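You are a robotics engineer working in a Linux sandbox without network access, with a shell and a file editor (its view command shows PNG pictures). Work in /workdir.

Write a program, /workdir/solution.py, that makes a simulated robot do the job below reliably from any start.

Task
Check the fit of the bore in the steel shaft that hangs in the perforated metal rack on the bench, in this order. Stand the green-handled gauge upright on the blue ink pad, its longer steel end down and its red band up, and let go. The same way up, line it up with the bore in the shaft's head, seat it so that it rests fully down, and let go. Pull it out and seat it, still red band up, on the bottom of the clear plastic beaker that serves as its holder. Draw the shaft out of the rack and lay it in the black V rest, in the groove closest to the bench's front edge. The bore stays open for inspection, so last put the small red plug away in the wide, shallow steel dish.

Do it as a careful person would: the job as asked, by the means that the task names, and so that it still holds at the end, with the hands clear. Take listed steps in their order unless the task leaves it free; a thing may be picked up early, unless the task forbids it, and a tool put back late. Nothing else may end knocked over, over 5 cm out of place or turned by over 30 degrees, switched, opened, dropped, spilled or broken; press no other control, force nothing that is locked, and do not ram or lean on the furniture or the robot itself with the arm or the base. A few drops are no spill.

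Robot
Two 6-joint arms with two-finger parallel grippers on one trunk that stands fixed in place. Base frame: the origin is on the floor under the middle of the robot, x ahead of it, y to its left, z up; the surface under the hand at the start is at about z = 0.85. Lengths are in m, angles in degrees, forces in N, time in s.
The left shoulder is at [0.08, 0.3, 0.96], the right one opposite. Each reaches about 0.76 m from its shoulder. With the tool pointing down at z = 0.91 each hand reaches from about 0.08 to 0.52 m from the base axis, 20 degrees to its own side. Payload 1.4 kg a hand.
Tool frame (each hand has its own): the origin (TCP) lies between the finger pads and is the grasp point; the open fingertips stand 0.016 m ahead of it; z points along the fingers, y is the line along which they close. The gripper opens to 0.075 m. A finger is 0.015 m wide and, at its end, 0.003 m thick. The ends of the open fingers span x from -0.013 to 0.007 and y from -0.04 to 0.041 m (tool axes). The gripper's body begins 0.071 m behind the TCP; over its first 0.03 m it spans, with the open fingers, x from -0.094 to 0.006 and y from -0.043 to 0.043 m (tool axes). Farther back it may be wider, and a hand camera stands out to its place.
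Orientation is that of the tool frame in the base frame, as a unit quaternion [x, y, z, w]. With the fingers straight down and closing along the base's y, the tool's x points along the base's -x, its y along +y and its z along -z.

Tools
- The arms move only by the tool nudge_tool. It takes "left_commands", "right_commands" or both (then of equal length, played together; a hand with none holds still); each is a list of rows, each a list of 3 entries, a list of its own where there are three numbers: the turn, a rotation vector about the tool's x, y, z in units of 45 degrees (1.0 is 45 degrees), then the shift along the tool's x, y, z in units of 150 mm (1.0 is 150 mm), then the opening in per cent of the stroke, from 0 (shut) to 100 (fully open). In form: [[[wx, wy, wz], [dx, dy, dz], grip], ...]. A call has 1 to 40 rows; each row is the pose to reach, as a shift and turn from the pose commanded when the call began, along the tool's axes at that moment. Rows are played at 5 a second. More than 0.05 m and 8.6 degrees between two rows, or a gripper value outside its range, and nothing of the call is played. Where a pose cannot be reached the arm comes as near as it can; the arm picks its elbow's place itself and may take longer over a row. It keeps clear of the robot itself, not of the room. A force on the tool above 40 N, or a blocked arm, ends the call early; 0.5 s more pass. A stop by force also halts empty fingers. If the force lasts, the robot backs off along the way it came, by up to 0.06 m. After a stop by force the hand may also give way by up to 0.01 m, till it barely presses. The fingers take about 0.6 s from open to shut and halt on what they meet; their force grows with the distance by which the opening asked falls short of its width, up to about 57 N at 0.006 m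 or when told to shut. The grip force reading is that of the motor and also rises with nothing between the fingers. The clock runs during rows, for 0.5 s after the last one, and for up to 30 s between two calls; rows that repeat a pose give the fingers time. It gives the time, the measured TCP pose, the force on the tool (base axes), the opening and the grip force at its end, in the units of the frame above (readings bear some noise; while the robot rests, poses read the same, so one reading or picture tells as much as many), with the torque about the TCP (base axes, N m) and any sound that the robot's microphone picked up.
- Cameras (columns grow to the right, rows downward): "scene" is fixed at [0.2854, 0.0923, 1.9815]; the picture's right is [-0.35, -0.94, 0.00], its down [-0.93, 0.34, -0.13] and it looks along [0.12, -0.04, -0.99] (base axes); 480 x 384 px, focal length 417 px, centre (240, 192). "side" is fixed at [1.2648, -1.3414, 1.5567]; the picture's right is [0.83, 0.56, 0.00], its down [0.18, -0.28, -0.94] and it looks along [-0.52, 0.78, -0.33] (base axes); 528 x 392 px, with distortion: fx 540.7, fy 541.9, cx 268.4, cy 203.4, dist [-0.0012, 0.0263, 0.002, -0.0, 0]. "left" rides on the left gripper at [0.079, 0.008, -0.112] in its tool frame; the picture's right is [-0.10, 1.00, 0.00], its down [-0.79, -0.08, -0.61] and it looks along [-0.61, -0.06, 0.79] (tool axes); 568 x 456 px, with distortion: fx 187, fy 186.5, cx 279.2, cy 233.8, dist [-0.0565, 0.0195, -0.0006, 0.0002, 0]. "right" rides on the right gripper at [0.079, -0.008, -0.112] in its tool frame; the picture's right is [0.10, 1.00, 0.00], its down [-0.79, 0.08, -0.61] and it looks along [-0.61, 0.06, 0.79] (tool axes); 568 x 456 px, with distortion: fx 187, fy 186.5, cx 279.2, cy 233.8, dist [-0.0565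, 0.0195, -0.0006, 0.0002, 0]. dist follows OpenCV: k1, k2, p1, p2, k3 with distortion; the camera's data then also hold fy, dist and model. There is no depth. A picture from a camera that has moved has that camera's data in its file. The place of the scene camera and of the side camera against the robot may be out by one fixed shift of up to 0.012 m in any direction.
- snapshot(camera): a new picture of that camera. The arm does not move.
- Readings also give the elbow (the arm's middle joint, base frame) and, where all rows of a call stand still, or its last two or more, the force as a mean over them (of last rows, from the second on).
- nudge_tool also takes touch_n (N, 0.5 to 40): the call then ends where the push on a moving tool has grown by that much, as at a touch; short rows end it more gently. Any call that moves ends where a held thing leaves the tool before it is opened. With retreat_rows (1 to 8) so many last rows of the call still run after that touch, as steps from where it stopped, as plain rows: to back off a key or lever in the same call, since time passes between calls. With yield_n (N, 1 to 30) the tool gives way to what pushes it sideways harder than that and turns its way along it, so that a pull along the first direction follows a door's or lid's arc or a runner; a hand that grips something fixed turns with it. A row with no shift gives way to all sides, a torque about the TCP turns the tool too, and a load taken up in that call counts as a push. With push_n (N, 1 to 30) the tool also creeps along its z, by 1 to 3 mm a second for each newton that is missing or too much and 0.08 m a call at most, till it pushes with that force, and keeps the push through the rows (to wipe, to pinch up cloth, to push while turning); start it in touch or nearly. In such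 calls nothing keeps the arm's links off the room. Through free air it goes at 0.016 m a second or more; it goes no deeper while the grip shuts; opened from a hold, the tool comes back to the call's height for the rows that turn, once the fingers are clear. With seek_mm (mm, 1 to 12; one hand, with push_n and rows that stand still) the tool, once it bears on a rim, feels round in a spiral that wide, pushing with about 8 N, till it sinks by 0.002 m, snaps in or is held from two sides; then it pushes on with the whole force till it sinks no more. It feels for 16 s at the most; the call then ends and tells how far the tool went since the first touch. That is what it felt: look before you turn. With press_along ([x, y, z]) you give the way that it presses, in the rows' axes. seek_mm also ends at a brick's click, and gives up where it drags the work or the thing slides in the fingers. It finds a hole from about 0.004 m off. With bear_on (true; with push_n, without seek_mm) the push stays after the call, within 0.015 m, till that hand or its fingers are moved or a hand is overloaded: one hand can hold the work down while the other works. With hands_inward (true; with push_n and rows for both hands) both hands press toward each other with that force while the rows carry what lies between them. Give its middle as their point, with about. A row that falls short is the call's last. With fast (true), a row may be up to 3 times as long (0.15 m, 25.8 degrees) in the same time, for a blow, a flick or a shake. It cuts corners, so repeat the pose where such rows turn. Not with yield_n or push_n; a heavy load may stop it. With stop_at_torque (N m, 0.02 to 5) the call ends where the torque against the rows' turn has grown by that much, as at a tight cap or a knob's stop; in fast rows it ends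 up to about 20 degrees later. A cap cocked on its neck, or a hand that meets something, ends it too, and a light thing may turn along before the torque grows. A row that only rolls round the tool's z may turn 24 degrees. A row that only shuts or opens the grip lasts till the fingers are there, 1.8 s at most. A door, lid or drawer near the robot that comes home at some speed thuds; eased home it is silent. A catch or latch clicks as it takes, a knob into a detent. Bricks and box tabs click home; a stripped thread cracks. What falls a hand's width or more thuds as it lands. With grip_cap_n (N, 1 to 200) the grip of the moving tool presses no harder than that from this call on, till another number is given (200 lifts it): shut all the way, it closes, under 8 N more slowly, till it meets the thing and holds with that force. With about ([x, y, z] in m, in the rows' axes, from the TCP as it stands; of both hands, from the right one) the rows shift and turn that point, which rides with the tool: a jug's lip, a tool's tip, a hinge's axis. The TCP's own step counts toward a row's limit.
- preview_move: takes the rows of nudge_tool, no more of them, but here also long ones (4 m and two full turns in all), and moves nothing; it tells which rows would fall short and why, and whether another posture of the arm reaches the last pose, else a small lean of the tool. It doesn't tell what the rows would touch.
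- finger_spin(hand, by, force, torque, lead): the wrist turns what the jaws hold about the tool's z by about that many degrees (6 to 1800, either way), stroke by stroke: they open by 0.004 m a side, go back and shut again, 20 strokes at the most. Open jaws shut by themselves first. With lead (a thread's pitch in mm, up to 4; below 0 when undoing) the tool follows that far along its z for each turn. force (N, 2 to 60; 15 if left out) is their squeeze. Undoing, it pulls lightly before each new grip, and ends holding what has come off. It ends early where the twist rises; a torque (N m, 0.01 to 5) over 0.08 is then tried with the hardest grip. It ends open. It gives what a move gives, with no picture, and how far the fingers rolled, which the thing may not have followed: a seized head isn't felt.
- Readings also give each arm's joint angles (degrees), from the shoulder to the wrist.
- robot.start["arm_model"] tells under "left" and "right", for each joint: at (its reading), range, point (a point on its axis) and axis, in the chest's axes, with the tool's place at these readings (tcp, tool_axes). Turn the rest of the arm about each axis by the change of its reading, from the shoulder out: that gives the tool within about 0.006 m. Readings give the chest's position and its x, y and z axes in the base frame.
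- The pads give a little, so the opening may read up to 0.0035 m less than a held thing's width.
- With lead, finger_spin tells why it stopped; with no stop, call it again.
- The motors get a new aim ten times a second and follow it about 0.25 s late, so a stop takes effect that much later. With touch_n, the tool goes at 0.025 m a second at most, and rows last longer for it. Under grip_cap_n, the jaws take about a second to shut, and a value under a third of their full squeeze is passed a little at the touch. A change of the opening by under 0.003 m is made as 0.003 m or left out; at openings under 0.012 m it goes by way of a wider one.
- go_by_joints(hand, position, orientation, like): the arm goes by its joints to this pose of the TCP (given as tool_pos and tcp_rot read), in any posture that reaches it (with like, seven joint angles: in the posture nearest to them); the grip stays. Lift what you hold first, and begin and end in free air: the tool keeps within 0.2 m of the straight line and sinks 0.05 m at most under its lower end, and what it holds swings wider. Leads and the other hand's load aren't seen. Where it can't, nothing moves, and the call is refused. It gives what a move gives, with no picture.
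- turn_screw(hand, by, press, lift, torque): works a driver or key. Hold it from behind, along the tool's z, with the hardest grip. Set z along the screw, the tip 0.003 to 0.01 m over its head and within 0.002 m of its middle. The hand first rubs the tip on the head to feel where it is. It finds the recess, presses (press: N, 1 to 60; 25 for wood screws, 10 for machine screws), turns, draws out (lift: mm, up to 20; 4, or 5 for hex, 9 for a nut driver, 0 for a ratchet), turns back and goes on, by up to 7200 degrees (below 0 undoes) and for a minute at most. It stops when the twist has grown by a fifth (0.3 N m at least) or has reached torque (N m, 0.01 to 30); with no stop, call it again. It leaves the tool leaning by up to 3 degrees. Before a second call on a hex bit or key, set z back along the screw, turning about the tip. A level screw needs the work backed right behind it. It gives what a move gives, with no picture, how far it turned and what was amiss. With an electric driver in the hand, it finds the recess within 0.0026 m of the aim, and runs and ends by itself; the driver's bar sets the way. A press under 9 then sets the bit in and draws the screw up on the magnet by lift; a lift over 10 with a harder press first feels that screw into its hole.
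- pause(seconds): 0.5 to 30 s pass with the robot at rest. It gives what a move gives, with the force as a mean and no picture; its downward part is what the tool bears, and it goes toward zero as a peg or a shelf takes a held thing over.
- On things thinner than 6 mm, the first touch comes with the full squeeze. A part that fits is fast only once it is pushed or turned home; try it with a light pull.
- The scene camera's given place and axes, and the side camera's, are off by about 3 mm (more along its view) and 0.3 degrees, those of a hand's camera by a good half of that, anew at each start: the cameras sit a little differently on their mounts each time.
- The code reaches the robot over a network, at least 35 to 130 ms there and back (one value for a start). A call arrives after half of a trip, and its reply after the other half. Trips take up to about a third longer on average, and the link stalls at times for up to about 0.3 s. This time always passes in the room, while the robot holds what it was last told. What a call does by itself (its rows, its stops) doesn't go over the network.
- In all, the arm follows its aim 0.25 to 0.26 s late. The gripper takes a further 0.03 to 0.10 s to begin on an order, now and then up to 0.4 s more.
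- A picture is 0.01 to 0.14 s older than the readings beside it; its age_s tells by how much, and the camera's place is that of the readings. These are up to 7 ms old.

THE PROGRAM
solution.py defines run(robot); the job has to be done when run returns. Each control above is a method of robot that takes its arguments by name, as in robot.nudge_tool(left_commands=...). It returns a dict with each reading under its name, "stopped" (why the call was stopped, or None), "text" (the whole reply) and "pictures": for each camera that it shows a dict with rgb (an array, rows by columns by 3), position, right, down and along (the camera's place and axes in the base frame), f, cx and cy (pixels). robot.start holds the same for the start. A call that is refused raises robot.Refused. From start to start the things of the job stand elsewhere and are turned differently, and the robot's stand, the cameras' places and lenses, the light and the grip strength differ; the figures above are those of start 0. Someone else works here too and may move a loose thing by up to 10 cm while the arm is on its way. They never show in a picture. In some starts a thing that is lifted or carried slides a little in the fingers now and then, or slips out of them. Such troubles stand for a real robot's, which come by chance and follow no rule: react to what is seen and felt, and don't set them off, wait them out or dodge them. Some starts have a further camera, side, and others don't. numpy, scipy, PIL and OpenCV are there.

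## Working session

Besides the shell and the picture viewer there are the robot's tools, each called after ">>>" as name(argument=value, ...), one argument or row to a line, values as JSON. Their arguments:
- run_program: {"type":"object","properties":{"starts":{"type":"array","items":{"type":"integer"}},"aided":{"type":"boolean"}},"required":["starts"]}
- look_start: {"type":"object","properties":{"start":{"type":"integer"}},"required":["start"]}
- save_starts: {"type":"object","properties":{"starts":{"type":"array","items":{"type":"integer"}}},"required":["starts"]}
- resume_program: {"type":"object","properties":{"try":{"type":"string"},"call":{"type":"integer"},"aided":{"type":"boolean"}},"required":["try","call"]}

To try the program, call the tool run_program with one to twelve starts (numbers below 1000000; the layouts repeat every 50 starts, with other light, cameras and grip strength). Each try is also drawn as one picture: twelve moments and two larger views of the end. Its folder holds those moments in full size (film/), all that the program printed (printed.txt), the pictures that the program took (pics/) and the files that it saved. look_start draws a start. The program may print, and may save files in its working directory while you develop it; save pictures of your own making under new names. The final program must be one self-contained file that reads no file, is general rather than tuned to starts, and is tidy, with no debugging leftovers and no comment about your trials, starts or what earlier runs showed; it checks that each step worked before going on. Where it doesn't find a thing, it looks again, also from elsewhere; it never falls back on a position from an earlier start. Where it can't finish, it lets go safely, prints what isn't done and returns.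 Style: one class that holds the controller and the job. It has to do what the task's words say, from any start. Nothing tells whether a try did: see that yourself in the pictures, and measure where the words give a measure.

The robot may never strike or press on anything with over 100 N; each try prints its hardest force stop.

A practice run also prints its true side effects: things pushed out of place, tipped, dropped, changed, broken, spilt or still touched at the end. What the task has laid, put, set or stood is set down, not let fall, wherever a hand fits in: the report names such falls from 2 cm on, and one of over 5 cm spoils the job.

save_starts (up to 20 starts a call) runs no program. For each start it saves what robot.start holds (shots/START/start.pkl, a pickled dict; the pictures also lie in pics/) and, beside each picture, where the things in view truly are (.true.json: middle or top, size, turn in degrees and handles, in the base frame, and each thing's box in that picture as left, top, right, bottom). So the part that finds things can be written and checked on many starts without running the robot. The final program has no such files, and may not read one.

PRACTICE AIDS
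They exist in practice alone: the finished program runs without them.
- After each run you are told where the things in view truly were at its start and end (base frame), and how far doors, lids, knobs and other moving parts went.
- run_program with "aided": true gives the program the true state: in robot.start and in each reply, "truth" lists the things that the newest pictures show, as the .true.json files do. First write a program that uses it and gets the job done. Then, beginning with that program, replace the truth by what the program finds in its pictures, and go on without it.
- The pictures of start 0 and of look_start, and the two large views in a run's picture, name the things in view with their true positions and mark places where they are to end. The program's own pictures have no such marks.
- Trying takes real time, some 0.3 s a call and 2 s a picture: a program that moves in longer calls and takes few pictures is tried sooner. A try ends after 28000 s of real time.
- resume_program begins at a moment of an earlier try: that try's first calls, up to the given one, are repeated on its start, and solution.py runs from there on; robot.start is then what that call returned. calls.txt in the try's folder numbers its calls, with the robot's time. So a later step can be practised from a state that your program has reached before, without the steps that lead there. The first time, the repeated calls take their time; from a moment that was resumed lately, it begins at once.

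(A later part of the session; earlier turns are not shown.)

```bash
cd /workdir; cat src/a_geometry.py; cat dev/dbg.py dev/drive_full.py dev/ed.py dev/build.py
```

```text
"""Plug-gauge check of a shaft's bore with a two-armed robot.

The rack's grid of holes serves as the measuring frame: the fixed camera and both arms are
calibrated on it, things are found by fitting their outlines to the pictures, and grips and
paths are chosen by testing reach and clearance.  Poses are 4 x 4 matrices in metres; a
thing's frame has its origin in the middle of its foot and z along its axis.
"""
import heapq
import itertools
from types import SimpleNamespace as Record

import cv2
import numpy as np
from scipy.optimize import least_squares
from scipy.spatial.transform import Rotation

DEG = np.pi / 180
HANDS = {"left": 1, "right": -1}
OTHER = {"left": "right", "right": "left"}

# The arm: link offsets, joint ranges, and how far each joint trails its command.
SHOULDER, UPPER_ARM, FOREARM, WRIST = 0.02, 0.264, (-0.06, 0.0, 0.245), 0.074
TOOL = (0.044, 0.0, 0.1663)
ELBOW_STRAIGHT = np.arctan2(-FOREARM[0], FOREARM[2])
JOINT_LOW = np.array([-110, -70, 22, -88, -88, -118]) * DEG
JOINT_HIGH = np.array([110, 118, 165, 88, 88, 118]) * DEG
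JOINT_DRAG = np.array([0.2, 0.55, 0.35, 0.35, 0.2, 0.2]) * DEG
JOINT_STIFFNESS = np.array([80.0, 80.0, 80.0, 10.0, 10.0, 10.0])
LOAD_DRAG = np.array([0.0, 0.15, 0.18, 0.07, 0.07, 0.07])
STRAIN_LIMIT = 0.068
STROKE, EMPTY_GAP = 0.075, 0.004

# An arm's errors: six joint zeros, the shift of its foot, the turn and shift of its camera.
ERROR_MEAN = np.r_[np.array([0, 0.5, 0, 1.5, 0, 0]) * DEG, np.zeros(9)]
ERROR_SPREAD = np.r_[np.array([0.6, 0.6, 0.7, 3, 2.5, 4]) * DEG, 0.012, 0.012, 0.004,
                     [0.15 * DEG] * 3, [0.0015] * 3]
SCENE_SPREAD = np.r_[[0.3 * DEG] * 3, [0.006] * 3]
SPREAD_UNITS = np.r_[[DEG] * 3, [0.001] * 3]
SIGHTING_SPREAD = np.r_[[0.25 * DEG] * 3, [0.001] * 3]

# Where a hand stops to calibrate: reach, height, then swing, yaw, pitch and roll in degrees.
CALIBRATION_STOPS = [(0.52, 1.14, 12, -35, 30, -60), (0.58, 1.12, 0, 0, 20, 0),
                     (0.47, 1.13, -12, 25, 42, 60), (0.32, 1.08, 20, -45, 52, 0)]

# Where a thing may change hands; what that, or putting it down, costs against an awkward grip.
HANDOVER_POINTS = [(0.44, 0.0, 1.1), (0.42, 0.1, 1.08), (0.42, -0.1, 1.08), (0.38, 0.0, 1.04)]
HANDOVER_COST, DETOUR_COST = 2.5, 14.0

# What the gripper hides from its camera: a finger's corners and the edge of the body.
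FINGER_HULL = np.array([(0.009, -0.002, 0.018), (0.009, 0.005, 0.018), (-0.012, -0.002, 0.018),
                        (0.009, -0.002, -0.075), (0.009, 0.024, -0.075),
                        (-0.09, -0.002, -0.071), (-0.09, 0.024, -0.071)])
BODY_EDGE = (0.006, 0.0, -0.064)

# Balls (x, y, z, radius) that cover a finger, from its inner face outward, and the hand.
FINGER_BALLS = np.array(
    [(x, r * 0.7, z, r) for z, r, xs in [(0.0135, 0.0025, (0.004, -0.007)),
                                         (0.000, 0.004, (0.003, -0.011)),
                                         (-0.016, 0.006, (0.001, -0.021)),
                                         (-0.036, 0.009, (-0.002, -0.020, -0.038)),
                                         (-0.062, 0.016, (-0.008, -0.036, -0.064))] for x in xs])
HAND_BALLS = np.array(
    [(x, y, -0.084, 0.018) for x in (-0.012, -0.044, -0.077) for y in (-0.03, 0.03)]
    + [(-0.044, 0, -0.118, 0.036), (-0.044, 0, -0.166, 0.04), (0.086, 0, -0.123, 0.022)]
    + [(x, 0, -0.127, 0.011) for x in (0.01, 0.032, 0.054)])


def shift(offset):
    """Poses that shift by the given vectors."""
    offset = np.asarray(offset, float)
    pose = np.tile(np.eye(4), offset.shape[:-1] + (1, 1))
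    pose[..., :3, 3] = offset
    return pose


def turn(axis, angle):
    """Poses that turn about the axis "x", "y" or "z"."""
    angle = np.asarray(angle, float)
    i, j = {"x": (1, 2), "y": (2, 0), "z": (0, 1)}[axis]
    pose = np.tile(np.eye(4), angle.shape + (1, 1))
    pose[..., i, i] = pose[..., j, j] = np.cos(angle)
    pose[..., j, i] = np.sin(angle)
    pose[..., i, j] = -np.sin(angle)
    return pose


def twist(six):
    """Poses from a rotation vector followed by a shift."""
    six = np.asarray(six, float)
    pose = shift(six[..., 3:])
    turns = Rotation.from_rotvec(six[..., :3].reshape(-1, 3)).as_matrix()
    pose[..., :3, :3] = turns.reshape(six.shape[:-1] + (3, 3))
    return pose


def untwist(pose):
    """The rotation vectors and shifts of poses."""
    turns = Rotation.from_matrix(pose[..., :3, :3].reshape(-1, 3, 3)).as_rotvec()
    return np.concatenate([turns.reshape(pose.shape[:-2] + (3,)), pose[..., :3, 3]], -1)


def inverse(pose):
    return np.linalg.inv(pose)


def place(pose):
    return pose[..., :3, 3]


def axis_of(pose):
    return pose[..., :3, 2]


def carry(pose, points):
    """Points (..., n, 3) given in the frames of poses (..., 4, 4), in the outer frame."""
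    return points @ np.swapaxes(pose[..., :3, :3], -1, -2) + pose[..., None, :3, 3]


def length(vector):
    return np.linalg.norm(vector, axis=-1)


def lift(height):
    return shift(np.multiply.outer(height, [0, 0, 1.0]))


def aim(point, yaw, pitch, roll=0.0):
    """A tool pose: pitch counts downward from level, and at roll 0 the camera hangs below."""
    return shift(point) @ turn("z", yaw) @ turn("y", np.pi / 2 + pitch) @ turn("z", roll)


def between(first, last, count):
    """Poses along the straight way from first to last, without the first."""
    return first @ twist(np.outer(np.arange(1, count + 1) / count, untwist(inverse(first) @ last)))


def combinations(*ranges):
    return [grid.ravel() for grid in np.meshgrid(*ranges, indexing="ij")]


def links(joints):
    """The frames of the six joints and of the tool, from the arm's foot."""
    frames = [turn("z", joints[..., 0])]
    offsets = [(SHOULDER, 0, 0), (0, 0, UPPER_ARM), FOREARM, (0, 0, WRIST), (0, 0, 0)]
    for index, (offset, axis) in enumerate(zip(offsets, "yyyxz"), 1):
        frames.append(frames[-1] @ shift(offset) @ turn(axis, joints[..., index]))
    return frames + [frames[-1] @ shift(TOOL)]


def solve_joints(pose):
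    """The joint angles for tool poses from the arm's foot; out of reach, the elbow overextends."""
    wrist = place(pose) - pose[..., :3, :3] @ TOOL
    swing = np.arctan2(wrist[..., 1], wrist[..., 0])
    rest = turn("z", -swing) @ pose
    dip = np.arctan2(-rest[..., 2, 2], rest[..., 0, 2]) + np.pi / 2
    out = np.hypot(wrist[..., 0], wrist[..., 1]) - SHOULDER - WRIST * np.sin(dip)
    up = wrist[..., 2] - WRIST * np.cos(dip)
    fore = length(FOREARM)
    cosine = (out ** 2 + up ** 2 - UPPER_ARM ** 2 - fore ** 2) / (2 * UPPER_ARM * fore)
    bend = np.arccos(np.clip(cosine, -1, 1)) - np.sqrt(2 * np.clip(cosine - 1, 0, 1))
    lean = np.arctan2(out, up) - np.arctan2(fore * np.sin(bend), UPPER_ARM + fore * np.cos(bend))
    elbow = ELBOW_STRAIGHT + bend
    return np.stack([swing, lean, elbow, dip - lean - elbow,
                     -np.arcsin(np.clip(rest[..., 1, 2], -1, 1)),
                     np.arctan2(rest[..., 1, 0], rest[..., 1, 1])], -1)


def within_range(joints):
    """Joint angles kept to their ranges; an arm that can't stretch so far just stays back."""
    lowest = JOINT_LOW - 6 * DEG * (np.arange(6) == 2)
    excess = np.maximum(lowest - joints, 0)[..., 2:3]
    return np.clip(joints + excess * [0, -0.49, 1, -0.51, 0, 0], lowest, JOINT_HIGH)


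def slack(joints):
    """How far joints stay inside their ranges; near full reach, a degree stands for 2 mm."""
    bend, least = joints[..., 2] - ELBOW_STRAIGHT, JOINT_LOW[2] - ELBOW_STRAIGHT
    room = np.minimum(joints - JOINT_LOW, JOINT_HIGH - joints)
    room[..., 2] = np.minimum(0.56 * (bend * np.abs(bend) - least ** 2), JOINT_HIGH[2] - joints[..., 2])
    return room.min(-1)


def arm_balls(joints, gap, load=None):
    """Centres and radii of the balls that cover an arm, and its load if it has one."""
    frames = links(joints)
    finger = FINGER_BALLS + np.multiply.outer(gap, [[0, 0.5, 0, 0]])
    parts = [(frames[1], [(0, 0, z, 0.045) for z in (0.13, 0.2, UPPER_ARM)]),
             (frames[2], [(FOREARM[0], 0, z, 0.038) for z in (0.05, 0.115, 0.18)]),
             (frames[3], [(0, 0, 0, 0.042), (-0.06, 0, WRIST, 0.04), (-0.05, 0, 0.03, 0.03)]),
             (frames[6], HAND_BALLS)] + ([] if load is None else [(frames[6], load)])
    parts = [(frame, np.asarray(balls)) for frame, balls in parts]
    centres = [carry(frame, balls[..., :3]) for frame, balls
               in parts + [(frames[6], finger), (frames[6], finger * [1, -1, 1, 1])]]
    radii = [balls[:, 3] for _, balls in parts] + 2 * [FINGER_BALLS[:, 3]]
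    return np.concatenate(centres, -2), np.concatenate(radii)


def box(low, high):
    """An obstacle: a box square to the base."""
    low, high = np.array(low), np.array(high)
    return Record(inward=shift(-(low + high) / 2), half=(high - low) / 2, ring=None)


def tube(pose, radius, bottom, top, hollow=None):
    """An obstacle: a cylinder about the z of a pose, hollow out to the given radius."""
    ring = 0.0 if hollow is None else (radius + hollow) / 2
    return Record(inward=inverse(pose @ lift((bottom + top) / 2)), ring=ring,
                  half=np.array([radius - ring, (top - bottom) / 2]))


def distance_to(solids, points):
    """Signed distances of points from the nearest of some obstacles."""
    least = np.full(points.size // 3, np.inf)
    for solid in solids:
        local = carry(solid.inward, points.reshape(-1, 3)).T
        if solid.ring is not None:
            local = np.stack([np.hypot(local[0], local[1]) - solid.ring, local[2]])
        beyond = np.abs(local) - solid.half[:, None]
        outside = np.sqrt((np.maximum(beyond, 0) ** 2).sum(0))
        least = np.minimum(least, outside + np.minimum(beyond.max(0), 0))
    return least.reshape(points.shape[:-1])


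def apart(points, centres, radii):
    """The distances of points from the nearest of some balls."""
    squares = ((points ** 2).sum(-1)[..., None] + (centres ** 2).sum(-1)[..., None, :]
               - 2 * points @ np.swapaxes(centres, -1, -2))
    return (np.sqrt(np.maximum(squares, 0)) - radii).min(-1)
import sys,time,pickle
sys.path.insert(0,'/workdir/dev')
import job
from job import *
from cam import truth
np.set_printoptions(precision=4,suppress=True,linewidth=200)
def mm(v): return (np.asarray(v)*1e3).round(1)
def dg(v): return (np.asarray(v)/DEG).round(2)
class Dbg(BoreCheck):
    def __init__(s,robot,log=True):
        if log: sys.stdout=open('log.txt','w',buffering=1)
        s.n=0; s.T={}; s.t0=time.time(); s.ncall=0; s.data=[]; s.verbose=True
        if 'truth' in robot.start: s.T.update(truth(robot.start['truth']))
        super().__init__(robot)
    def call(s,control,commands,**k):
        t=time.time(); s.ncall+=1
        try: o=super().call(control,commands,**k)
        except (Setback,s.robot.Refused) as e:
            if not isinstance(e,Setback): s.ncall-=1
            print('   #%d !!'%s.ncall,control,e); raise
        if o.get('truth'): s.T.update(truth(o['truth']))
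        if s.verbose:
            s.data.append((s.ncall,control,{h:(solve_joints(inverse(a.foot)@a.command),s.read_joints(h),s.readings[h+'_ft_force'],s.readings[h+'_ft_torque'],a.aim,a.weight,a.load and a.load.name,place(a.centre)) for h,a in s.arms.items()}))
            if s.ncall%10==0: pickle.dump(s.data,open('data.pkl','wb'))
        if control!='snapshot' and s.verbose:
            for h in HANDS:
                if h+'_commands' in k or k.get('hand')==h:
                    a=s.arms[h]; q=s.read_joints(h)
                    print('   #%d t%.1f %s n%d'%(s.ncall,o['time'],h[0],len(k.get(h+'_commands',[]))),'at',mm(place(s.tool(h))),'miss',mm(place(links(q)[-1])-place(links(a.aim)[-1])),'dq',dg(q-a.aim).round(1),'gap %.1f w%.1f'%(1e3*s.gap(h),a.weight),s.held(h))
        return o
    def held(s,h):
        l=s.arms[h].load; t=l and s.T.get(TN[l.name])
        return '' if not t else 'T%s/%s'%(mm(t['c']+s.bore0).astype(int),t.get('tilt'))
    def mark(s,what,args):
        d={k:v for k,v in vars(s).items() if k not in('robot','readings','data')}
        pickle.dump((d,what,args),open('s%03d_%s.pkl'%(s.ncall,what),'wb'))
    def restore(s,run,n,what):
        import glob
        d,what,args=pickle.load(open(glob.glob('/workdir/runs/%s/s%03d_%s.pkl'%(run,n,what))[0],'rb')); vars(s).update(d); return args
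    def look(s,camera):
        v=super().look(camera); s.keep(v); return v
    def keep(s,v):
        v.n=s.n; d=dict(vars(v)); d['fields']={}; d['T']=dict(s.T); d['holes']=s.holes; d['things']=pickle.loads(pickle.dumps(s.things)); d['read']={k:x for k,x in s.readings.items() if k not in('pictures','truth','text')}
        d['tools']={h:s.tool(h) for h in HANDS}; d['loads']={h:s.arms[h].load for h in HANDS}
        pickle.dump(d,open('v%03d_%s.pkl'%(s.n,v.camera),'wb')); print('   #%d look'%s.ncall,s.n,v.camera); s.n+=1
    def sight(s,v):
        p0=v.pose; ok=super().sight(v); e=s.arms[v.camera].error
        d=untwist(inverse(p0)@v.pose); r=untwist(inverse(s.camera_pose(v,e))@v.pose)
        print('   sight',ok,'change',dg(d[:3]),mm(d[3:]),'resid',dg(r[:3]),mm(r[3:]),'err',dg(e[:6]),mm(e[6:9]),dg(e[9:12]),mm(e[12:]))
        if ok:
            f='v%03d_%s.pkl'%(v.n,v.camera); x=pickle.load(open(f,'rb')); x['pose0']=x['pose']; x['pose']=v.pose; pickle.dump(x,open(f,'wb'))
        return ok
    def rel(s,name):
        t=s.T.get(TN[name]); 
        if t is None or 'bore0' not in vars(s): return ''
        p=s.things[name]; c=place(p@lift(MID.get(name,0))); e=c-t['c']-s.bore0
        if name in('pad','beaker','dish','rest'): e[2]=0
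        return 'err %s tilt %.1f true %s'%(mm(e),np.arccos(np.clip(p[2,2],-1,1))/DEG,t.get('tilt'))
    def track(s,name,views,spread,pivot=None,least=0):
        p0=s.things[name]; ok=super().track(name,views,spread,pivot,least)
        if least and not ok: print('   no better %.2f'%LAST[1]); return ok
        d=untwist(inverse(p0)@s.things[name]); p=s.things[name]
        print(' track',name,[v.n for v in views],bool(ok),'q %.2f'%LAST[1],'moved',mm(place(p)-place(p0)),dg(d[:2]),s.rel(name))
        pickle.dump((name,[v.n for v in views],p0,LAST[0],dict(s.things)),open('t%03d_%s.pkl'%(views[-1].n,name),'wb')); return ok
    def locate(s,name,views):
        if 'bore0' not in vars(s) and 'bore' in s.T: s.bore0=np.r_[(s.holes[2]-s.T['bore']['c'])[:2],0]
        t=time.time(); QS.clear(); p,ok=super().locate(name,views); old=dict(s.things)
        if p is not None: s.things[name]=p; print(' locate',name,ok,mm(place(p)).round(),s.rel(name),s.seat_of(name),'q',np.sort(QS)[::-1][:4].round(2),'n',len(QS),'%.0fs'%(time.time()-t))
        s.things=old; return p,ok
    def plan(s,name,target):
        t=time.time(); c,P=super().plan(name,target); print('PLAN',name,target[0].kind if target else '-','c%.1f'%c,' | '.join(desc(s,x) for x in P if x) if P else None,'%.1fs'%(time.time()-t)); return c,P
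for m in ['bring','grasp','take','hand_over','line_up','set_down','draw_out','look_closer','recover','survey']:
    def wrap(m):
        def f(s,*a,**k):
            if m in('bring','take','hand_over','line_up','set_down','recover'): s.mark(m,a)
            print('  >',m,*[x for x in a if isinstance(x,(str,dict))]); return getattr(BoreCheck,m)(s,*a,**k)
        return f
    setattr(Dbg,m,wrap(m))
TN={'gauge':'green plug gauge','plug':'red bore plug','pad':'ink pad_top','beaker':'plastic beaker','dish':'steel parts dish','rest':'black V rest front groove_top','shaft':'steel shaft'}
MID={'gauge':0.0685,'shaft':0.09,'plug':0.017}
QS=[]; LAST=[None,0]; _fit=job.fit
def _lfit(*a,**k):
    r=_fit(*a,**k); LAST[:]=r; QS.append(r[1]); return r
job.fit=_lfit
def desc(J,st):
    p=st.site.path[0]@st.hold; q=J.joints_for(st.hand,p); pitch=np.arcsin(-p[2,2])
    return '%s:%s g%3.0f l%4.0f p%3.0f q5%4.0f q6%4.0f'%(st.hand[0],st.site.kind,1e3*st.hold[2,3],st.lean/DEG,pitch/DEG,q[4]/DEG,q[5]/DEG)
def loadview(f): return Record(**pickle.load(open(f,'rb')))
import sys,os; sys.path.insert(0,'/workdir/dev')
from dbg import *
import traceback
def run(robot):
    job.ROUNDS=6
    J=Dbg(robot)
    try: J.work()
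    except Exception: print(traceback.format_exc())
    print('END real %.0f'%(time.time()-J.t0))
def sub(p,a,b):
    import glob
    p=glob.glob('/workdir/src/%s_*.py'%p)[0] if len(p)==1 else p
    s=open(p).read(); assert s.count(a)==1,(p,a,s.count(a)); open(p,'w').write(s.replace(a,b))
import glob
def build():
    s=''.join(open(f).read() for f in sorted(glob.glob('/workdir/src/[a-z]_*.py')))
    open('/workdir/dev/job.py','w').write(s); return s
if __name__=='__main__': build()
```

```bash
cd /workdir; cat src/c_vision.py; cat dev/lg dev/ls_ dev/drops; nproc
```

```text
def new_view(picture):
    """A picture with its camera's pose (x right, y down, z along) and lens."""
    pose = shift(picture["position"])
    axes = np.array([picture["right"], picture["down"], picture["along"]], float).T
    pose[:3, :3] = Rotation.from_matrix(axes).as_matrix()
    rgb = np.asarray(picture["rgb"], np.uint8)
    return Record(rgb=rgb, pose=pose, free=np.ones(rgb.shape[:2], np.uint8), fields={},
                  focal=np.array([picture["f"], picture.get("fy", picture["f"])]),
                  centre=np.array([picture["cx"], picture["cy"]]) - 0.5,
                  lens=np.array(picture.get("dist", np.zeros(5)), float))


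def project(view, points):
    """The pixels of points; those that the lens can't show land far outside the picture."""
    local = ((points - place(view.pose)) @ view.pose[:3, :3]).astype(np.float32)
    depth = np.maximum(local[..., 2], 1e-3)
    x, y = np.clip(local[..., 0] / depth, -4, 4), np.clip(local[..., 1] / depth, -4, 4)
    if view.lens.any():
        k1, k2, p1, p2, k3 = view.lens.tolist()
        r2 = x * x + y * y
        grow = 1 + r2 * (k1 + r2 * (k2 + r2 * k3))
        x, y = (x * grow + 2 * p1 * x * y + p2 * (r2 + 2 * x * x),
                y * grow + 2 * p2 * x * y + p1 * (r2 + 2 * y * y))
    pixels = np.stack([x, y], -1) * view.focal + view.centre
    return np.where(local[..., 2:] > 0.01, np.clip(pixels, -9999, 9999), -9999).astype(np.float32)


def sample(image, pixels, method=cv2.INTER_LINEAR):
    """The image at pixels (m, n, 2); zero outside it."""
    if not pixels.size:
        return np.zeros(pixels.shape[:2] + image.shape[2:])
    return cv2.remap(image, pixels.astype(np.float32), None, method)


def shade(view, kind):
    """How "red", "green", "blue" or "dark" each pixel is, from 0 to 1, whatever the light."""
    image = np.log(cv2.GaussianBlur(view.rgb.astype(np.float32), (0, 0), 0.6) + 12)
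    if kind == "dark":
        grey = image.max(2)
        return np.clip((np.percentile(grey[::4, ::4], 75) - grey - 0.4) / 0.7, 0, 1)
    image -= np.median((image - image.mean(2, keepdims=True))[::4, ::4], axis=(0, 1))
    channel = ["red", "green", "blue"].index(kind)
    return np.clip((image[..., channel] - np.delete(image, channel, 2).mean(2)) / 0.5, 0, 1)


def field(view, kind):
    """A view's shade and edges of one kind: "all" edges, "faint" ones, or those of a shade."""
    kind = "all" if kind == "streak" else kind
    if kind not in view.fields:
        if kind in ("all", "faint"):
            image = np.log(view.rgb.astype(np.float32) + 25).mean(2)
        else:
            image = shade(view, kind).astype(np.float32)
        floor = {"all": 0.012, "faint": 0.005}.get(kind, 0.08)
        smooth = cv2.GaussianBlur(image, (0, 0), 0.8)
        slope = np.dstack([cv2.Sobel(smooth, -1, 1, 0), cv2.Sobel(smooth, -1, 0, 1)]) / 8
        slope *= view.free[..., None]
        gx, gy = slope[..., 0], slope[..., 1]
        power = gx * gx + gy * gy
        weight = power / (cv2.dilate(power, np.ones((3, 3))) + 1e-12) / (power + floor ** 2)
        layers = np.dstack([(gx * gx - gy * gy) * weight, 2 * gx * gy * weight, image * view.free])
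        view.fields[kind] = Record(slope=slope, floor=floor, layers={0: layers})
    return view.fields[kind]


def trace(term, poses):
    """A term's pixels, unit normals and weights, with its thing at each of the poses."""
    pixels = project(term.view, carry(poses, term.points))
    weights = term.weights * sample(term.view.free, pixels, cv2.INTER_NEAREST)
    if term.directions is None:
        return pixels, None, weights
    along = project(term.view, carry(poses, term.points + 0.001 * term.directions)) - pixels
    return pixels, along[..., ::-1] * [-1, 1] / (length(along)[..., None] + 1e-6), weights


def agreement(terms, poses, blur, doubt=1.0):
    """How well outlines lie on edges and spots on their shade, from about 0 to 1."""
    if len(poses) > 5000:
        return np.concatenate([agreement(terms, part, blur, doubt)
                               for part in np.array_split(poses, 1 + len(poses) // 5000)])
    total, count, step = np.zeros(len(poses)), doubt, 2 if blur >= 2 else 1
    for term in terms:
        layers = field(term.view, term.kind).layers
        if blur not in layers:
            gain = np.sqrt(1 + np.array([1, 1, 0]) * blur * blur / 1.2, dtype=np.float32)
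            layers[blur] = cv2.GaussianBlur(layers[0], (0, 0), blur)[::step, ::step] * gain
        pixels, normals, weights = trace(term, poses)
        seen = sample(layers[blur], pixels / step)
        if normals is None:
            match = seen[..., 2]
        else:
            nx, ny = normals[..., 0], normals[..., 1]
            match = seen[..., 0] * (nx * nx - ny * ny) + seen[..., 1] * 2 * nx * ny
        total, count = total + (match * weights).sum(-1), count + np.maximum(weights, 0).sum(-1)
    return total / count


def terms_of(model, views, pose):
    return [term for view in views for term in model(view, pose) if len(term.points)]


def thinned(terms, count):
    """The same terms with about so many outline points in all."""
    step = 1 + sum(len(term.points) for term in terms) // count
    return [term if term.directions is None else Record(
        view=term.view, kind=term.kind, points=term.points[::step],
        directions=term.directions[::step], weights=term.weights[::step] * step) for term in terms]


def search(terms, moved, spread, blurs, seed):
    """The parameters, about zero within their spread, at which the terms agree best."""
    random, elite, crowd = np.random.default_rng(seed), 24, 500
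    trials = spread * random.standard_normal((4 * crowd, len(spread)))
    trials[0] = 0
    doubt = 1 + sum(np.abs(term.weights).sum() for term in terms)
    for blur in np.repeat(blurs, 2):
        merit = (agreement(terms, moved(trials), blur, doubt)
                 - 0.0025 * ((trials / spread) ** 2).sum(1))
        best = trials[np.argsort(-merit)[:elite]]
        a, b, c, d = random.integers(0, elite, (4, crowd))
        trials = (best[np.minimum(a, b)] + 0.5 * (best[c] - best[d]) * random.random((crowd, 1))
                  + 0.15 * blur / blurs[0] * spread * random.standard_normal((crowd, len(spread)))
                  * random.random((crowd, 1)))
        trials[:elite] = best
    return best[0]


def nearest_edges(edges, pixels, normals, reach):
    """For points of an outline: how far along the normal an edge lies, and how clear it is."""
    steps = np.arange(-reach, reach + 0.01, 0.5)
    slope = sample(edges.slope, pixels[:, None] + normals[:, None] * steps[:, None],
                   cv2.INTER_CUBIC)
    across = np.abs((slope * normals[:, None]).sum(-1))
    inner = across[:, 1:-1]
    peak = ((inner >= across[:, :-2]) & (inner > across[:, 2:])
            & (inner > 0.88 * length(slope)[:, 1:-1]))
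    merit = peak * inner / (inner + 2 * edges.floor) * np.exp(-(steps[1:-1] / reach) ** 2)
    index = merit.argmax(1) + 1
    before, top, after = (across[np.arange(len(index)), index + k] for k in (-1, 0, 1))
    fine = 0.25 * np.clip((before - after) / np.minimum(before - 2 * top + after, -1e-9), -2, 2)
    return steps[index] + fine, (merit.max(1) > 0) * top ** 2 / (top ** 2 + edges.floor ** 2)


def refine(terms, moved, found, spread):
    """Draws the outlines onto the nearest edges; the six-sided green handle gets some leeway."""
    terms = [term for term in terms if term.directions is not None and term.kind != "streak"]
    for reach in (4, 3, 2.5, 2, 2) if terms else ():
        rows, poses = [], moved(found + np.vstack([0 * spread, np.diag(spread / 100)]))
        for term in terms:
            pixels, normals, weights = trace(term, poses)
            slopes = 100 * ((pixels[1:] - pixels[0]) * normals[0]).sum(-1).T
            leeway = (term.kind == "green") * 0.001 * term.view.focal[0] / length(
                carry(poses[0], term.points) - place(term.view.pose)).mean()
            misses, clear = nearest_edges(field(term.view, term.kind), pixels[0], normals[0],
                                          reach + leeway)
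            rows.append((slopes, misses, clear * weights[0] * (np.abs(slopes).max(1) < 200),
                         np.full(len(misses), 0.25 * reach + 2 * leeway)))
        slopes, misses, weights, scales = map(np.concatenate, zip(*rows))
        step = np.zeros(len(spread))
        for _ in range(4):
            trust = weights / (1 + ((misses - slopes @ step) / scales) ** 2)
            step = np.linalg.solve(slopes.T @ (slopes * trust[:, None]) + np.eye(len(spread)),
                                   slopes.T @ (trust * misses) - found / spread)
        found = found + step * spread
    return found


def fit(model, views, guess, pivot, spread, blurs=(3, 2, 1), seed=0):
    """The pose near a guess at which a model fits the views best, and how well it fits there.

    The spread tells how far the thing may be turned about and shifted along the pivot's axes.
    """
    spread = np.maximum(spread, 1e-6)

    def moved(trials):
        return pivot @ twist(trials) @ inverse(pivot) @ guess

    found = search(thinned(terms_of(model, views, guess), 300), moved, spread, blurs, seed)
    pose = moved(refine(terms_of(model, views, moved(found)), moved, found, spread))
    return pose, agreement(terms_of(model, views, pose), pose[None], 1, 4.0)[0]


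def circles(rings, count):
    """Points and tangents on level circles, each given by its height and radius."""
    angle, (height, radius) = np.arange(count) * 2 * np.pi / count, np.transpose(rings)[..., None]
    cos, sin = np.cos(angle) + 0 * radius, np.sin(angle) + 0 * radius
    return (np.stack([radius * cos, radius * sin, height + 0 * cos], -1).reshape(-1, 3),
            np.stack([-sin, cos, 0 * cos], -1).reshape(-1, 3) * np.repeat(radius, count)[:, None]
            * 2 * np.pi / count)


def strokes(lines, step):
    """Points and steps along straight lines, given as pairs of ends."""
    points, steps = [np.zeros((0, 3))], [np.zeros((0, 3))]
    for first, last in np.reshape(lines, (-1, 2, 3)):
        count = max(1, int(round(length(last - first) / step)))
        points.append(first + np.outer((np.arange(count) + 0.5) / count, last - first))
        steps.append(np.tile((last - first) / count, (count, 1)))
    return np.vstack(points), np.vstack(steps)


def rectangle(half_x, half_y, height):
    corners = np.array([(1, 1, 1), (-1, 1, 1), (-1, -1, 1), (1, -1, 1)]) * [half_x, half_y, height]
    return np.stack([corners, np.roll(corners, -1, 0)], 1)


def flanks(sections, eye, sides=(1, -1), step=0.003):
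    """Lines along round sections as seen from a point; sides 1 and -1 bound them."""
    lines = []
    for bottom, top, lower, upper in sections:
        share = (lower + (upper - lower) * (eye[2] - bottom) / (top - bottom)) / length(eye[:2])
        for side in sides if abs(share) < 1 else ():
            spin = turn("z", np.arctan2(eye[1], eye[0]) + side * np.arccos(share))
            lines.append(carry(spin, np.array([(lower, 0, bottom), (upper, 0, top)])))
    return strokes(lines, step)


def contour(sections, eye):
    """The rims and flanks of round sections, as seen from a point in their frame."""
    rings = [ring for bottom, top, lower, upper in sections
             for ring in ((bottom, lower), (top, upper))]
    count = 16 + int(800 * max(radius for _, radius in rings))
    return [np.vstack(part) for part in zip(circles(rings, count), flanks(sections, eye))]


def blocked(view, points, solids, way=1):
    """Whether the line of sight passes through solids before points (way 1) or behind (-1)."""
    rays = place(view.pose) - points
    shares = np.minimum(np.geomspace(0.001, 0.3, 30) / length(rays)[:, None], 1)
    along = points[:, None] + way * rays[:, None] * shares[..., None]
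    return distance_to(solids, along).min(1) < -0.0003


def term_of(view, pose, kind, points, steps, weights, screens, backdrops=()):
    """What a view can show of an outline (with steps along it) or of spots (steps None).

    Points behind the screens or before the backdrops are left out, and an outline counts by
    its length in the picture.
    """
    points = np.asarray(points, float)
    placed = carry(pose, points)
    pixels = project(view, placed)
    weights = weights * np.ones(len(points))
    if steps is not None:
        weights *= np.minimum(length(project(view, carry(pose, points + steps)) - pixels) / 4, 1.5)
    shown = sample(view.free, pixels[None], cv2.INTER_NEAREST)[0] > 0
    shown[shown] = ~(blocked(view, placed[shown], screens)
                     | blocked(view, placed[shown], backdrops, -1))
    return Record(view=view, kind=kind, points=points[shown], weights=weights[shown],
                  directions=None if steps is None else (steps / length(steps)[:, None])[shown])


def rack_model(holes):
    """The rims of the rack's holes, the slots in its shelf, and its front edges."""
    low, high = holes.min(0) - RACK_MARGIN, holes.max(0) + RACK_MARGIN
    rim, round_steps = circles([(0, HOLE_RADIUS)], 24)
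    slot, square_steps = strokes(rectangle(SLOT_HALF, SLOT_HALF, RACK_SHELF - RACK_TOP), 0.006)
    front, front_steps = strokes([[(low[0], y, z - 0.003) for y in (low[1], high[1])]
                                  for z in (RACK_TOP, RACK_SHELF)], 0.01)
    points = np.vstack([(holes[:, None] + np.vstack([rim, slot])).reshape(-1, 3), front])
    steps = np.vstack([np.tile(np.vstack([round_steps, square_steps]), (len(holes), 1)),
                       front_steps])

    def model(view, pose):
        rays = place(view.pose) - points
        crossing = points + rays * (RACK_TOP - points[:, 2:]) / np.maximum(rays[:, 2:], 1e-3)
        covered = ((crossing > low - 0.003) & (crossing < high + 0.003))[:, :2].all(1)
        shown = np.where(points[:, 2] < RACK_TOP - 0.01, ~covered, rays[:, 2] > 0.015)
        steep = np.minimum(1, 4 * np.abs(rays[:, 2]) / length(rays))
        return [term_of(view, pose, "all", points[shown], steps[shown], steep[shown], [])]
    return model


def thing_terms(name, view, pose, screens):
    """What a view shows of a thing, apart from what the screens hide.

    The shiny shaft shows streaks along its length, which dim the edges of its steps.
    """
    eye = place(inverse(pose) @ view.pose)
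    own = solids_of(name, pose) if len(SHAPES.get(name, ())) > 1 else []
    steel = [own[index] for index in OUTLINES[name]["all"]] if name == "gauge" else []
    terms = []
    for kind, spots in SPOTS.get(name, {}).items():
        points, weights = np.array(spots)[:, :3], np.array(spots)[:, 3]
        sizes = np.minimum(0.003 * view.focal[0] / length(points - eye), 3)
        terms.append(term_of(view, pose, kind, points, None, weights * sizes, screens + steel))
    if name == "pad":
        outline = strokes(rectangle(PAD_SIZE[0] / 2, PAD_SIZE[1] / 2, PAD_TOP), 0.005)
        return terms + [term_of(view, pose, "blue", *outline, 1, screens)]
    if name == "rest":
        return terms + [term_of(view, pose, "dark", *strokes(rest_lines(eye), 0.006), 1, screens)]
    for kind, chosen in OUTLINES[name].items():
        backdrops = [own[index] for index in chosen] if kind in ("red", "green") else []
        points, steps = contour([SHAPES[name][index] for index in chosen], eye)
        dim = (name == "shaft") * (steps[:, 2] == 0) * (np.abs(points[:, 2] - 0.088) < 0.087)
        terms.append(term_of(view, pose, kind, points, steps, 1 - 0.75 * dim, screens + own,
                             backdrops))
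    if name == "shaft":
        streaks = flanks(SHAPES[name][:4], eye, np.linspace(-0.56, 0.56, 5), 0.005)
        terms.append(term_of(view, pose, "streak", *streaks, 0.5, screens + own))
        points, steps = circles(BORE_MOUTH, 32)
        shown = ((points[:, :2] @ eye[:2] > 0) == (np.arange(64) >= 32)) & (eye[2] > points[:, 2])
        terms.append(term_of(view, pose, "dark", points[shown], steps[shown], 1.5, screens))
    return terms


def rest_lines(eye):
    """The outline of the V rest's two rows of blocks: the near foot and the far grooves."""
    lines = []
    for y, height in REST_ROWS:
        near = np.sign(eye[1] - y) * BLOCK_THICKNESS / 2
        lines.append([(-0.029, y + near, 0.004), (2 * GROOVE_PITCH + 0.029, y + near, 0.004)])
        for x, side in zip(*combinations(np.arange(3) * GROOVE_PITCH, (-1, 1))):
            lines.append([(x, y - near, height - GROOVE_DEPTH),
                          (x + side * GROOVE_DEPTH, y - near, height)])
    return lines


def find_rack(view):
    """The middles of the rack's holes as the fixed camera sees them, and how clear they are."""
    step = 0.0025
    xs, ys = np.arange(0.4, 1.25, step), np.arange(-0.6, 0.7, step)
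    centres = np.c_[(*combinations(xs, ys), np.full(len(xs) * len(ys), RACK_TOP))]
    rim, steps = circles([(0, HOLE_RADIUS)], 12)
    term = Record(view=view, kind="all", points=rim, directions=steps * 100, weights=1.0)
    shown = sample(view.free, project(view, centres.reshape(len(xs), -1, 3)), cv2.INTER_NEAREST)
    merit = (agreement([term], shift(centres), 0.8, 2.0).reshape(len(xs), -1) - 0.15) * shown
    grid = np.c_[tuple(combinations(*map(range, RACK_GRID)))] * HOLE_PITCH
    cells = np.rint(grid / step).astype(int)
    rows, columns = merit.shape - cells.max(0)
    total = sum(merit[i:i + rows, j:j + columns] for i, j in cells)
    i, j = np.unravel_index(total.argmax(), total.shape)
    return np.c_[grid + [xs[i], ys[j]], np.full(len(grid), RACK_TOP)], total.max()


def sight_rack(view, holes, pivot, spread):
    """The camera's pose at which the rack fits a view, and how well it fits."""
    model, blurs = rack_model(holes), (5, 3, 2, 1, 0.6)
    motion, _ = max((fit(model, [view], np.eye(4), shift(pivot), spread, blurs, seed)
                     for seed in range(4)), key=lambda found: found[1])
    pose = inverse(motion) @ view.pose
    moved = Record(**{**vars(view), "pose": pose})
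    motion, quality = fit(model, [moved], np.eye(4), shift(pivot), spread / 2)
    return inverse(motion) @ pose, quality


def resting(x, y, yaw, posture, level=BENCH):
    """The poses of a thing that rests in a posture with its middle over x, y."""
    return shift(np.stack(np.broadcast_arrays(x, y, level), -1)) @ turn("z", yaw) @ posture


def scour(name, views, posture, level, count=4):
    """The poses at which a thing most likely rests in a posture on a level."""
    turned = name == "pad" or abs(posture[2, 2]) < 0.5
    step, yaws = (0.01, np.arange(0, 360, 20) * DEG) if turned else (0.005, [0])
    x, y, yaw = combinations(*(np.arange(low, high, step) for low, high in WORK_AREA.T), yaws)
    poses, merit = resting(x, y, yaw, posture, level), 0.0
    if name in SPOTS:
        terms = [Record(kind=kind, points=np.array(spots)[:, :3], directions=None,
                        weights=np.array(spots)[:, 3]) for kind, spots in SPOTS[name].items()]
    else:
        points, steps = contour(SHAPES[name], place(inverse(posture) @ shift([0, 1e-3, 1])))
        chosen = np.abs(steps @ posture[2, :3]) < 0.5 * length(steps)
        chosen = np.flatnonzero(chosen)[::chosen.sum() // 40]
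        terms = [Record(kind=next(iter(OUTLINES[name])), points=points[chosen], weights=1.0,
                        directions=(steps / length(steps)[:, None])[chosen])]
    for view in views[:1] if name == "shaft" else views:
        shown = [Record(view=view, **vars(term)) for term in terms]
        merit += np.maximum(agreement(shown, poses, 1, 4.0), 0) ** 2
    found = []
    for _ in range(count):
        best = merit.argmax()
        found.append(poses[best])
        merit[np.hypot(x - x[best], y - y[best]) < 0.02] = 0
    return found
#!/bin/bash
# lg RUN 'from-regex' [n] : moves thinned
sed -n "/$2/,\$p" /workdir/runs/$1/log.txt | grep -v "^  File\|^    [a-z~^]\|^   #[0-9]* look\|^ *[~^]*$" | sed 's/  */ /g; s/\[ /[/g; s/ \]/]/g; s/ dq \[[^]]*\]//' | cut -c1-170 | head -${3:-80}
#!/bin/bash
# ls_ RUN : summary without moves
for r in "$@"; do for d in /workdir/runs/$r*; do echo "#### $(basename $d) $(grep -o '#[0-9]* t[0-9.]*' $d/log.txt | tail -1)"; grep -a "${PAT:-^PLAN\|^Setback\|^All\|^Not\| track\| locate\|Error\|!!}" $d/log.txt | sed 's/  */ /g; s/\[ /[/g; s/ \]/]/g' | cut -c1-${W:-150}; done; done
#!/bin/bash
# drops RUN... : the lines before each loss
for r in "$@"; do echo "#### $r"; grep -a -v "look\|sight\|locate\|no better\| track\|  > " /workdir/runs/$r/log.txt | awk -v B=${B:-4} '/^PLAN/{p=$0} {a[NR]=$0} /!!.*left the/{print p; for(i=NR-B;i<=NR;i++) print a[i]; getline; getline; getline x; print x}' | sed 's/  */ /g; s/\[ /[/g; s/ \]/]/g; s/ dq \[[^]]*\]//; s/a move ended early: //; s/the held thing.*//; s/ q5[ -]*[0-9]* q6[ -]*[0-9]*//g' | cut -c1-130; done
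2
```

```bash
cd /workdir; cat dev/t_plan.py; ls shots | wc -l; ls dev
```

```text
from show import *
from cam import start
TN2={k:v for k,v in TN.items() if k!='shaft'}
def GY(t): return (t['yaw']+90)*DEG
def world(s):
    d,T=start(s)
    class R: start=d
    J=BoreCheck(R); b=T['bore']['c']
    grid=np.c_[tuple(combinations(range(4),range(6)))]*HOLE_PITCH; J.holes=np.c_[grid-grid[2]+b[:2],np.full(24,RACK_TOP)]
    for n,k in TN2.items():
        if k in T:
            c=T[k]['c']; J.things[n]=resting(c[0],c[1],T[k]['yaw']*DEG*(n=='pad') if n!='gauge' else GY(T[k]),POSTURES['gauge'][0] if n=='gauge' else np.eye(4)); J.seats[n]='bench'
        else: print('missing',s,n)
    J.things['shaft']=shift([b[0],b[1],0.858]); J.seats['shaft']='rack'; return J
def desc(J,st):
    p=st.site.path[0]@st.hold; P=np.concatenate([[p@lift(-BACK_OFF)],st.site.path@st.hold]); q=J.joints_for(st.hand,P); pitch=np.arcsin(-p[2,2])
    name=J.now; room=J.clearance(st.hand,q[[0,1,-1]],st.gap,J.obstacles([name]),other=False).min()
    return '%s:%-6s g%3.0f l%4.0f p%3.0f s%2.0f r%2.0f'%(st.hand[0],st.site.kind,1e3*st.hold[2,3],st.lean/DEG,pitch/DEG,slack(q).min()/DEG,room*1e3)
if __name__=='__main__':
  for s in eval(sys.argv[1]):
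    J=world(s); th=J.things
    for name,kind,_ in STEPS:
        J.now=name; tg=J.target(kind); c,P=J.plan(name,[tg]); det=DETOUR_COST+J.least_cost(name,tg)
        if c>det:
            t=time.time(); f,A=J.plan_aside(name); print('#  relay? %.1f+%.1f vs %.1f'%(f,det,c),A and ' | '.join(desc(J,x) for x in A),A and mm(place(A[-1].site.path[0])),'%.1fs'%(time.time()-t))
            if f+det<c: th[name]=A[-1].site.path[0]; J.seats[name]='bench'; c,P=J.plan(name,[tg])
        print('%2d'%s,name[0],'c%.1f'%c,' | '.join(desc(J,x) for x in P) if P else kind+' NONE',flush=True)
        th[name]=tg.path[0]; J.seats[name]=kind
50
__pycache__
build.py
cam.py
crop.py
dbg.py
drive_full.py
drops
e1.py
e2.py
e3.py
e4.py
ed.py
fit.py
job.py
kin.py
lg
lib.py
ls_
meas.py
mont.py
rackfit.py
sheet.py
show.py
sum_plan.py
t_28.py
t_47.py
t_bore.py
t_bore2.py
t_bore3.py
t_bore4.py
t_bore5.py
t_bv.py
t_dim.py
t_find.py
t_g.py
t_gd.py
t_ho.py
t_k.py
t_lag.py
t_lie.py
t_ml.py
t_ml2.py
t_ml3.py
t_ml4.py
t_ml5.py
t_ml6.py
t_ml7.py
t_pad.py
t_plan.py
t_prof.py
t_prof2.py
t_prof3.py
t_rack.py
t_rest.py
t_scene.py
t_sh.py
t_sh2.py
t_sh3.py
t_sh4.py
t_sv.py
t_sv2.py
t_watch.py
table.py
tshow.py
zs
```

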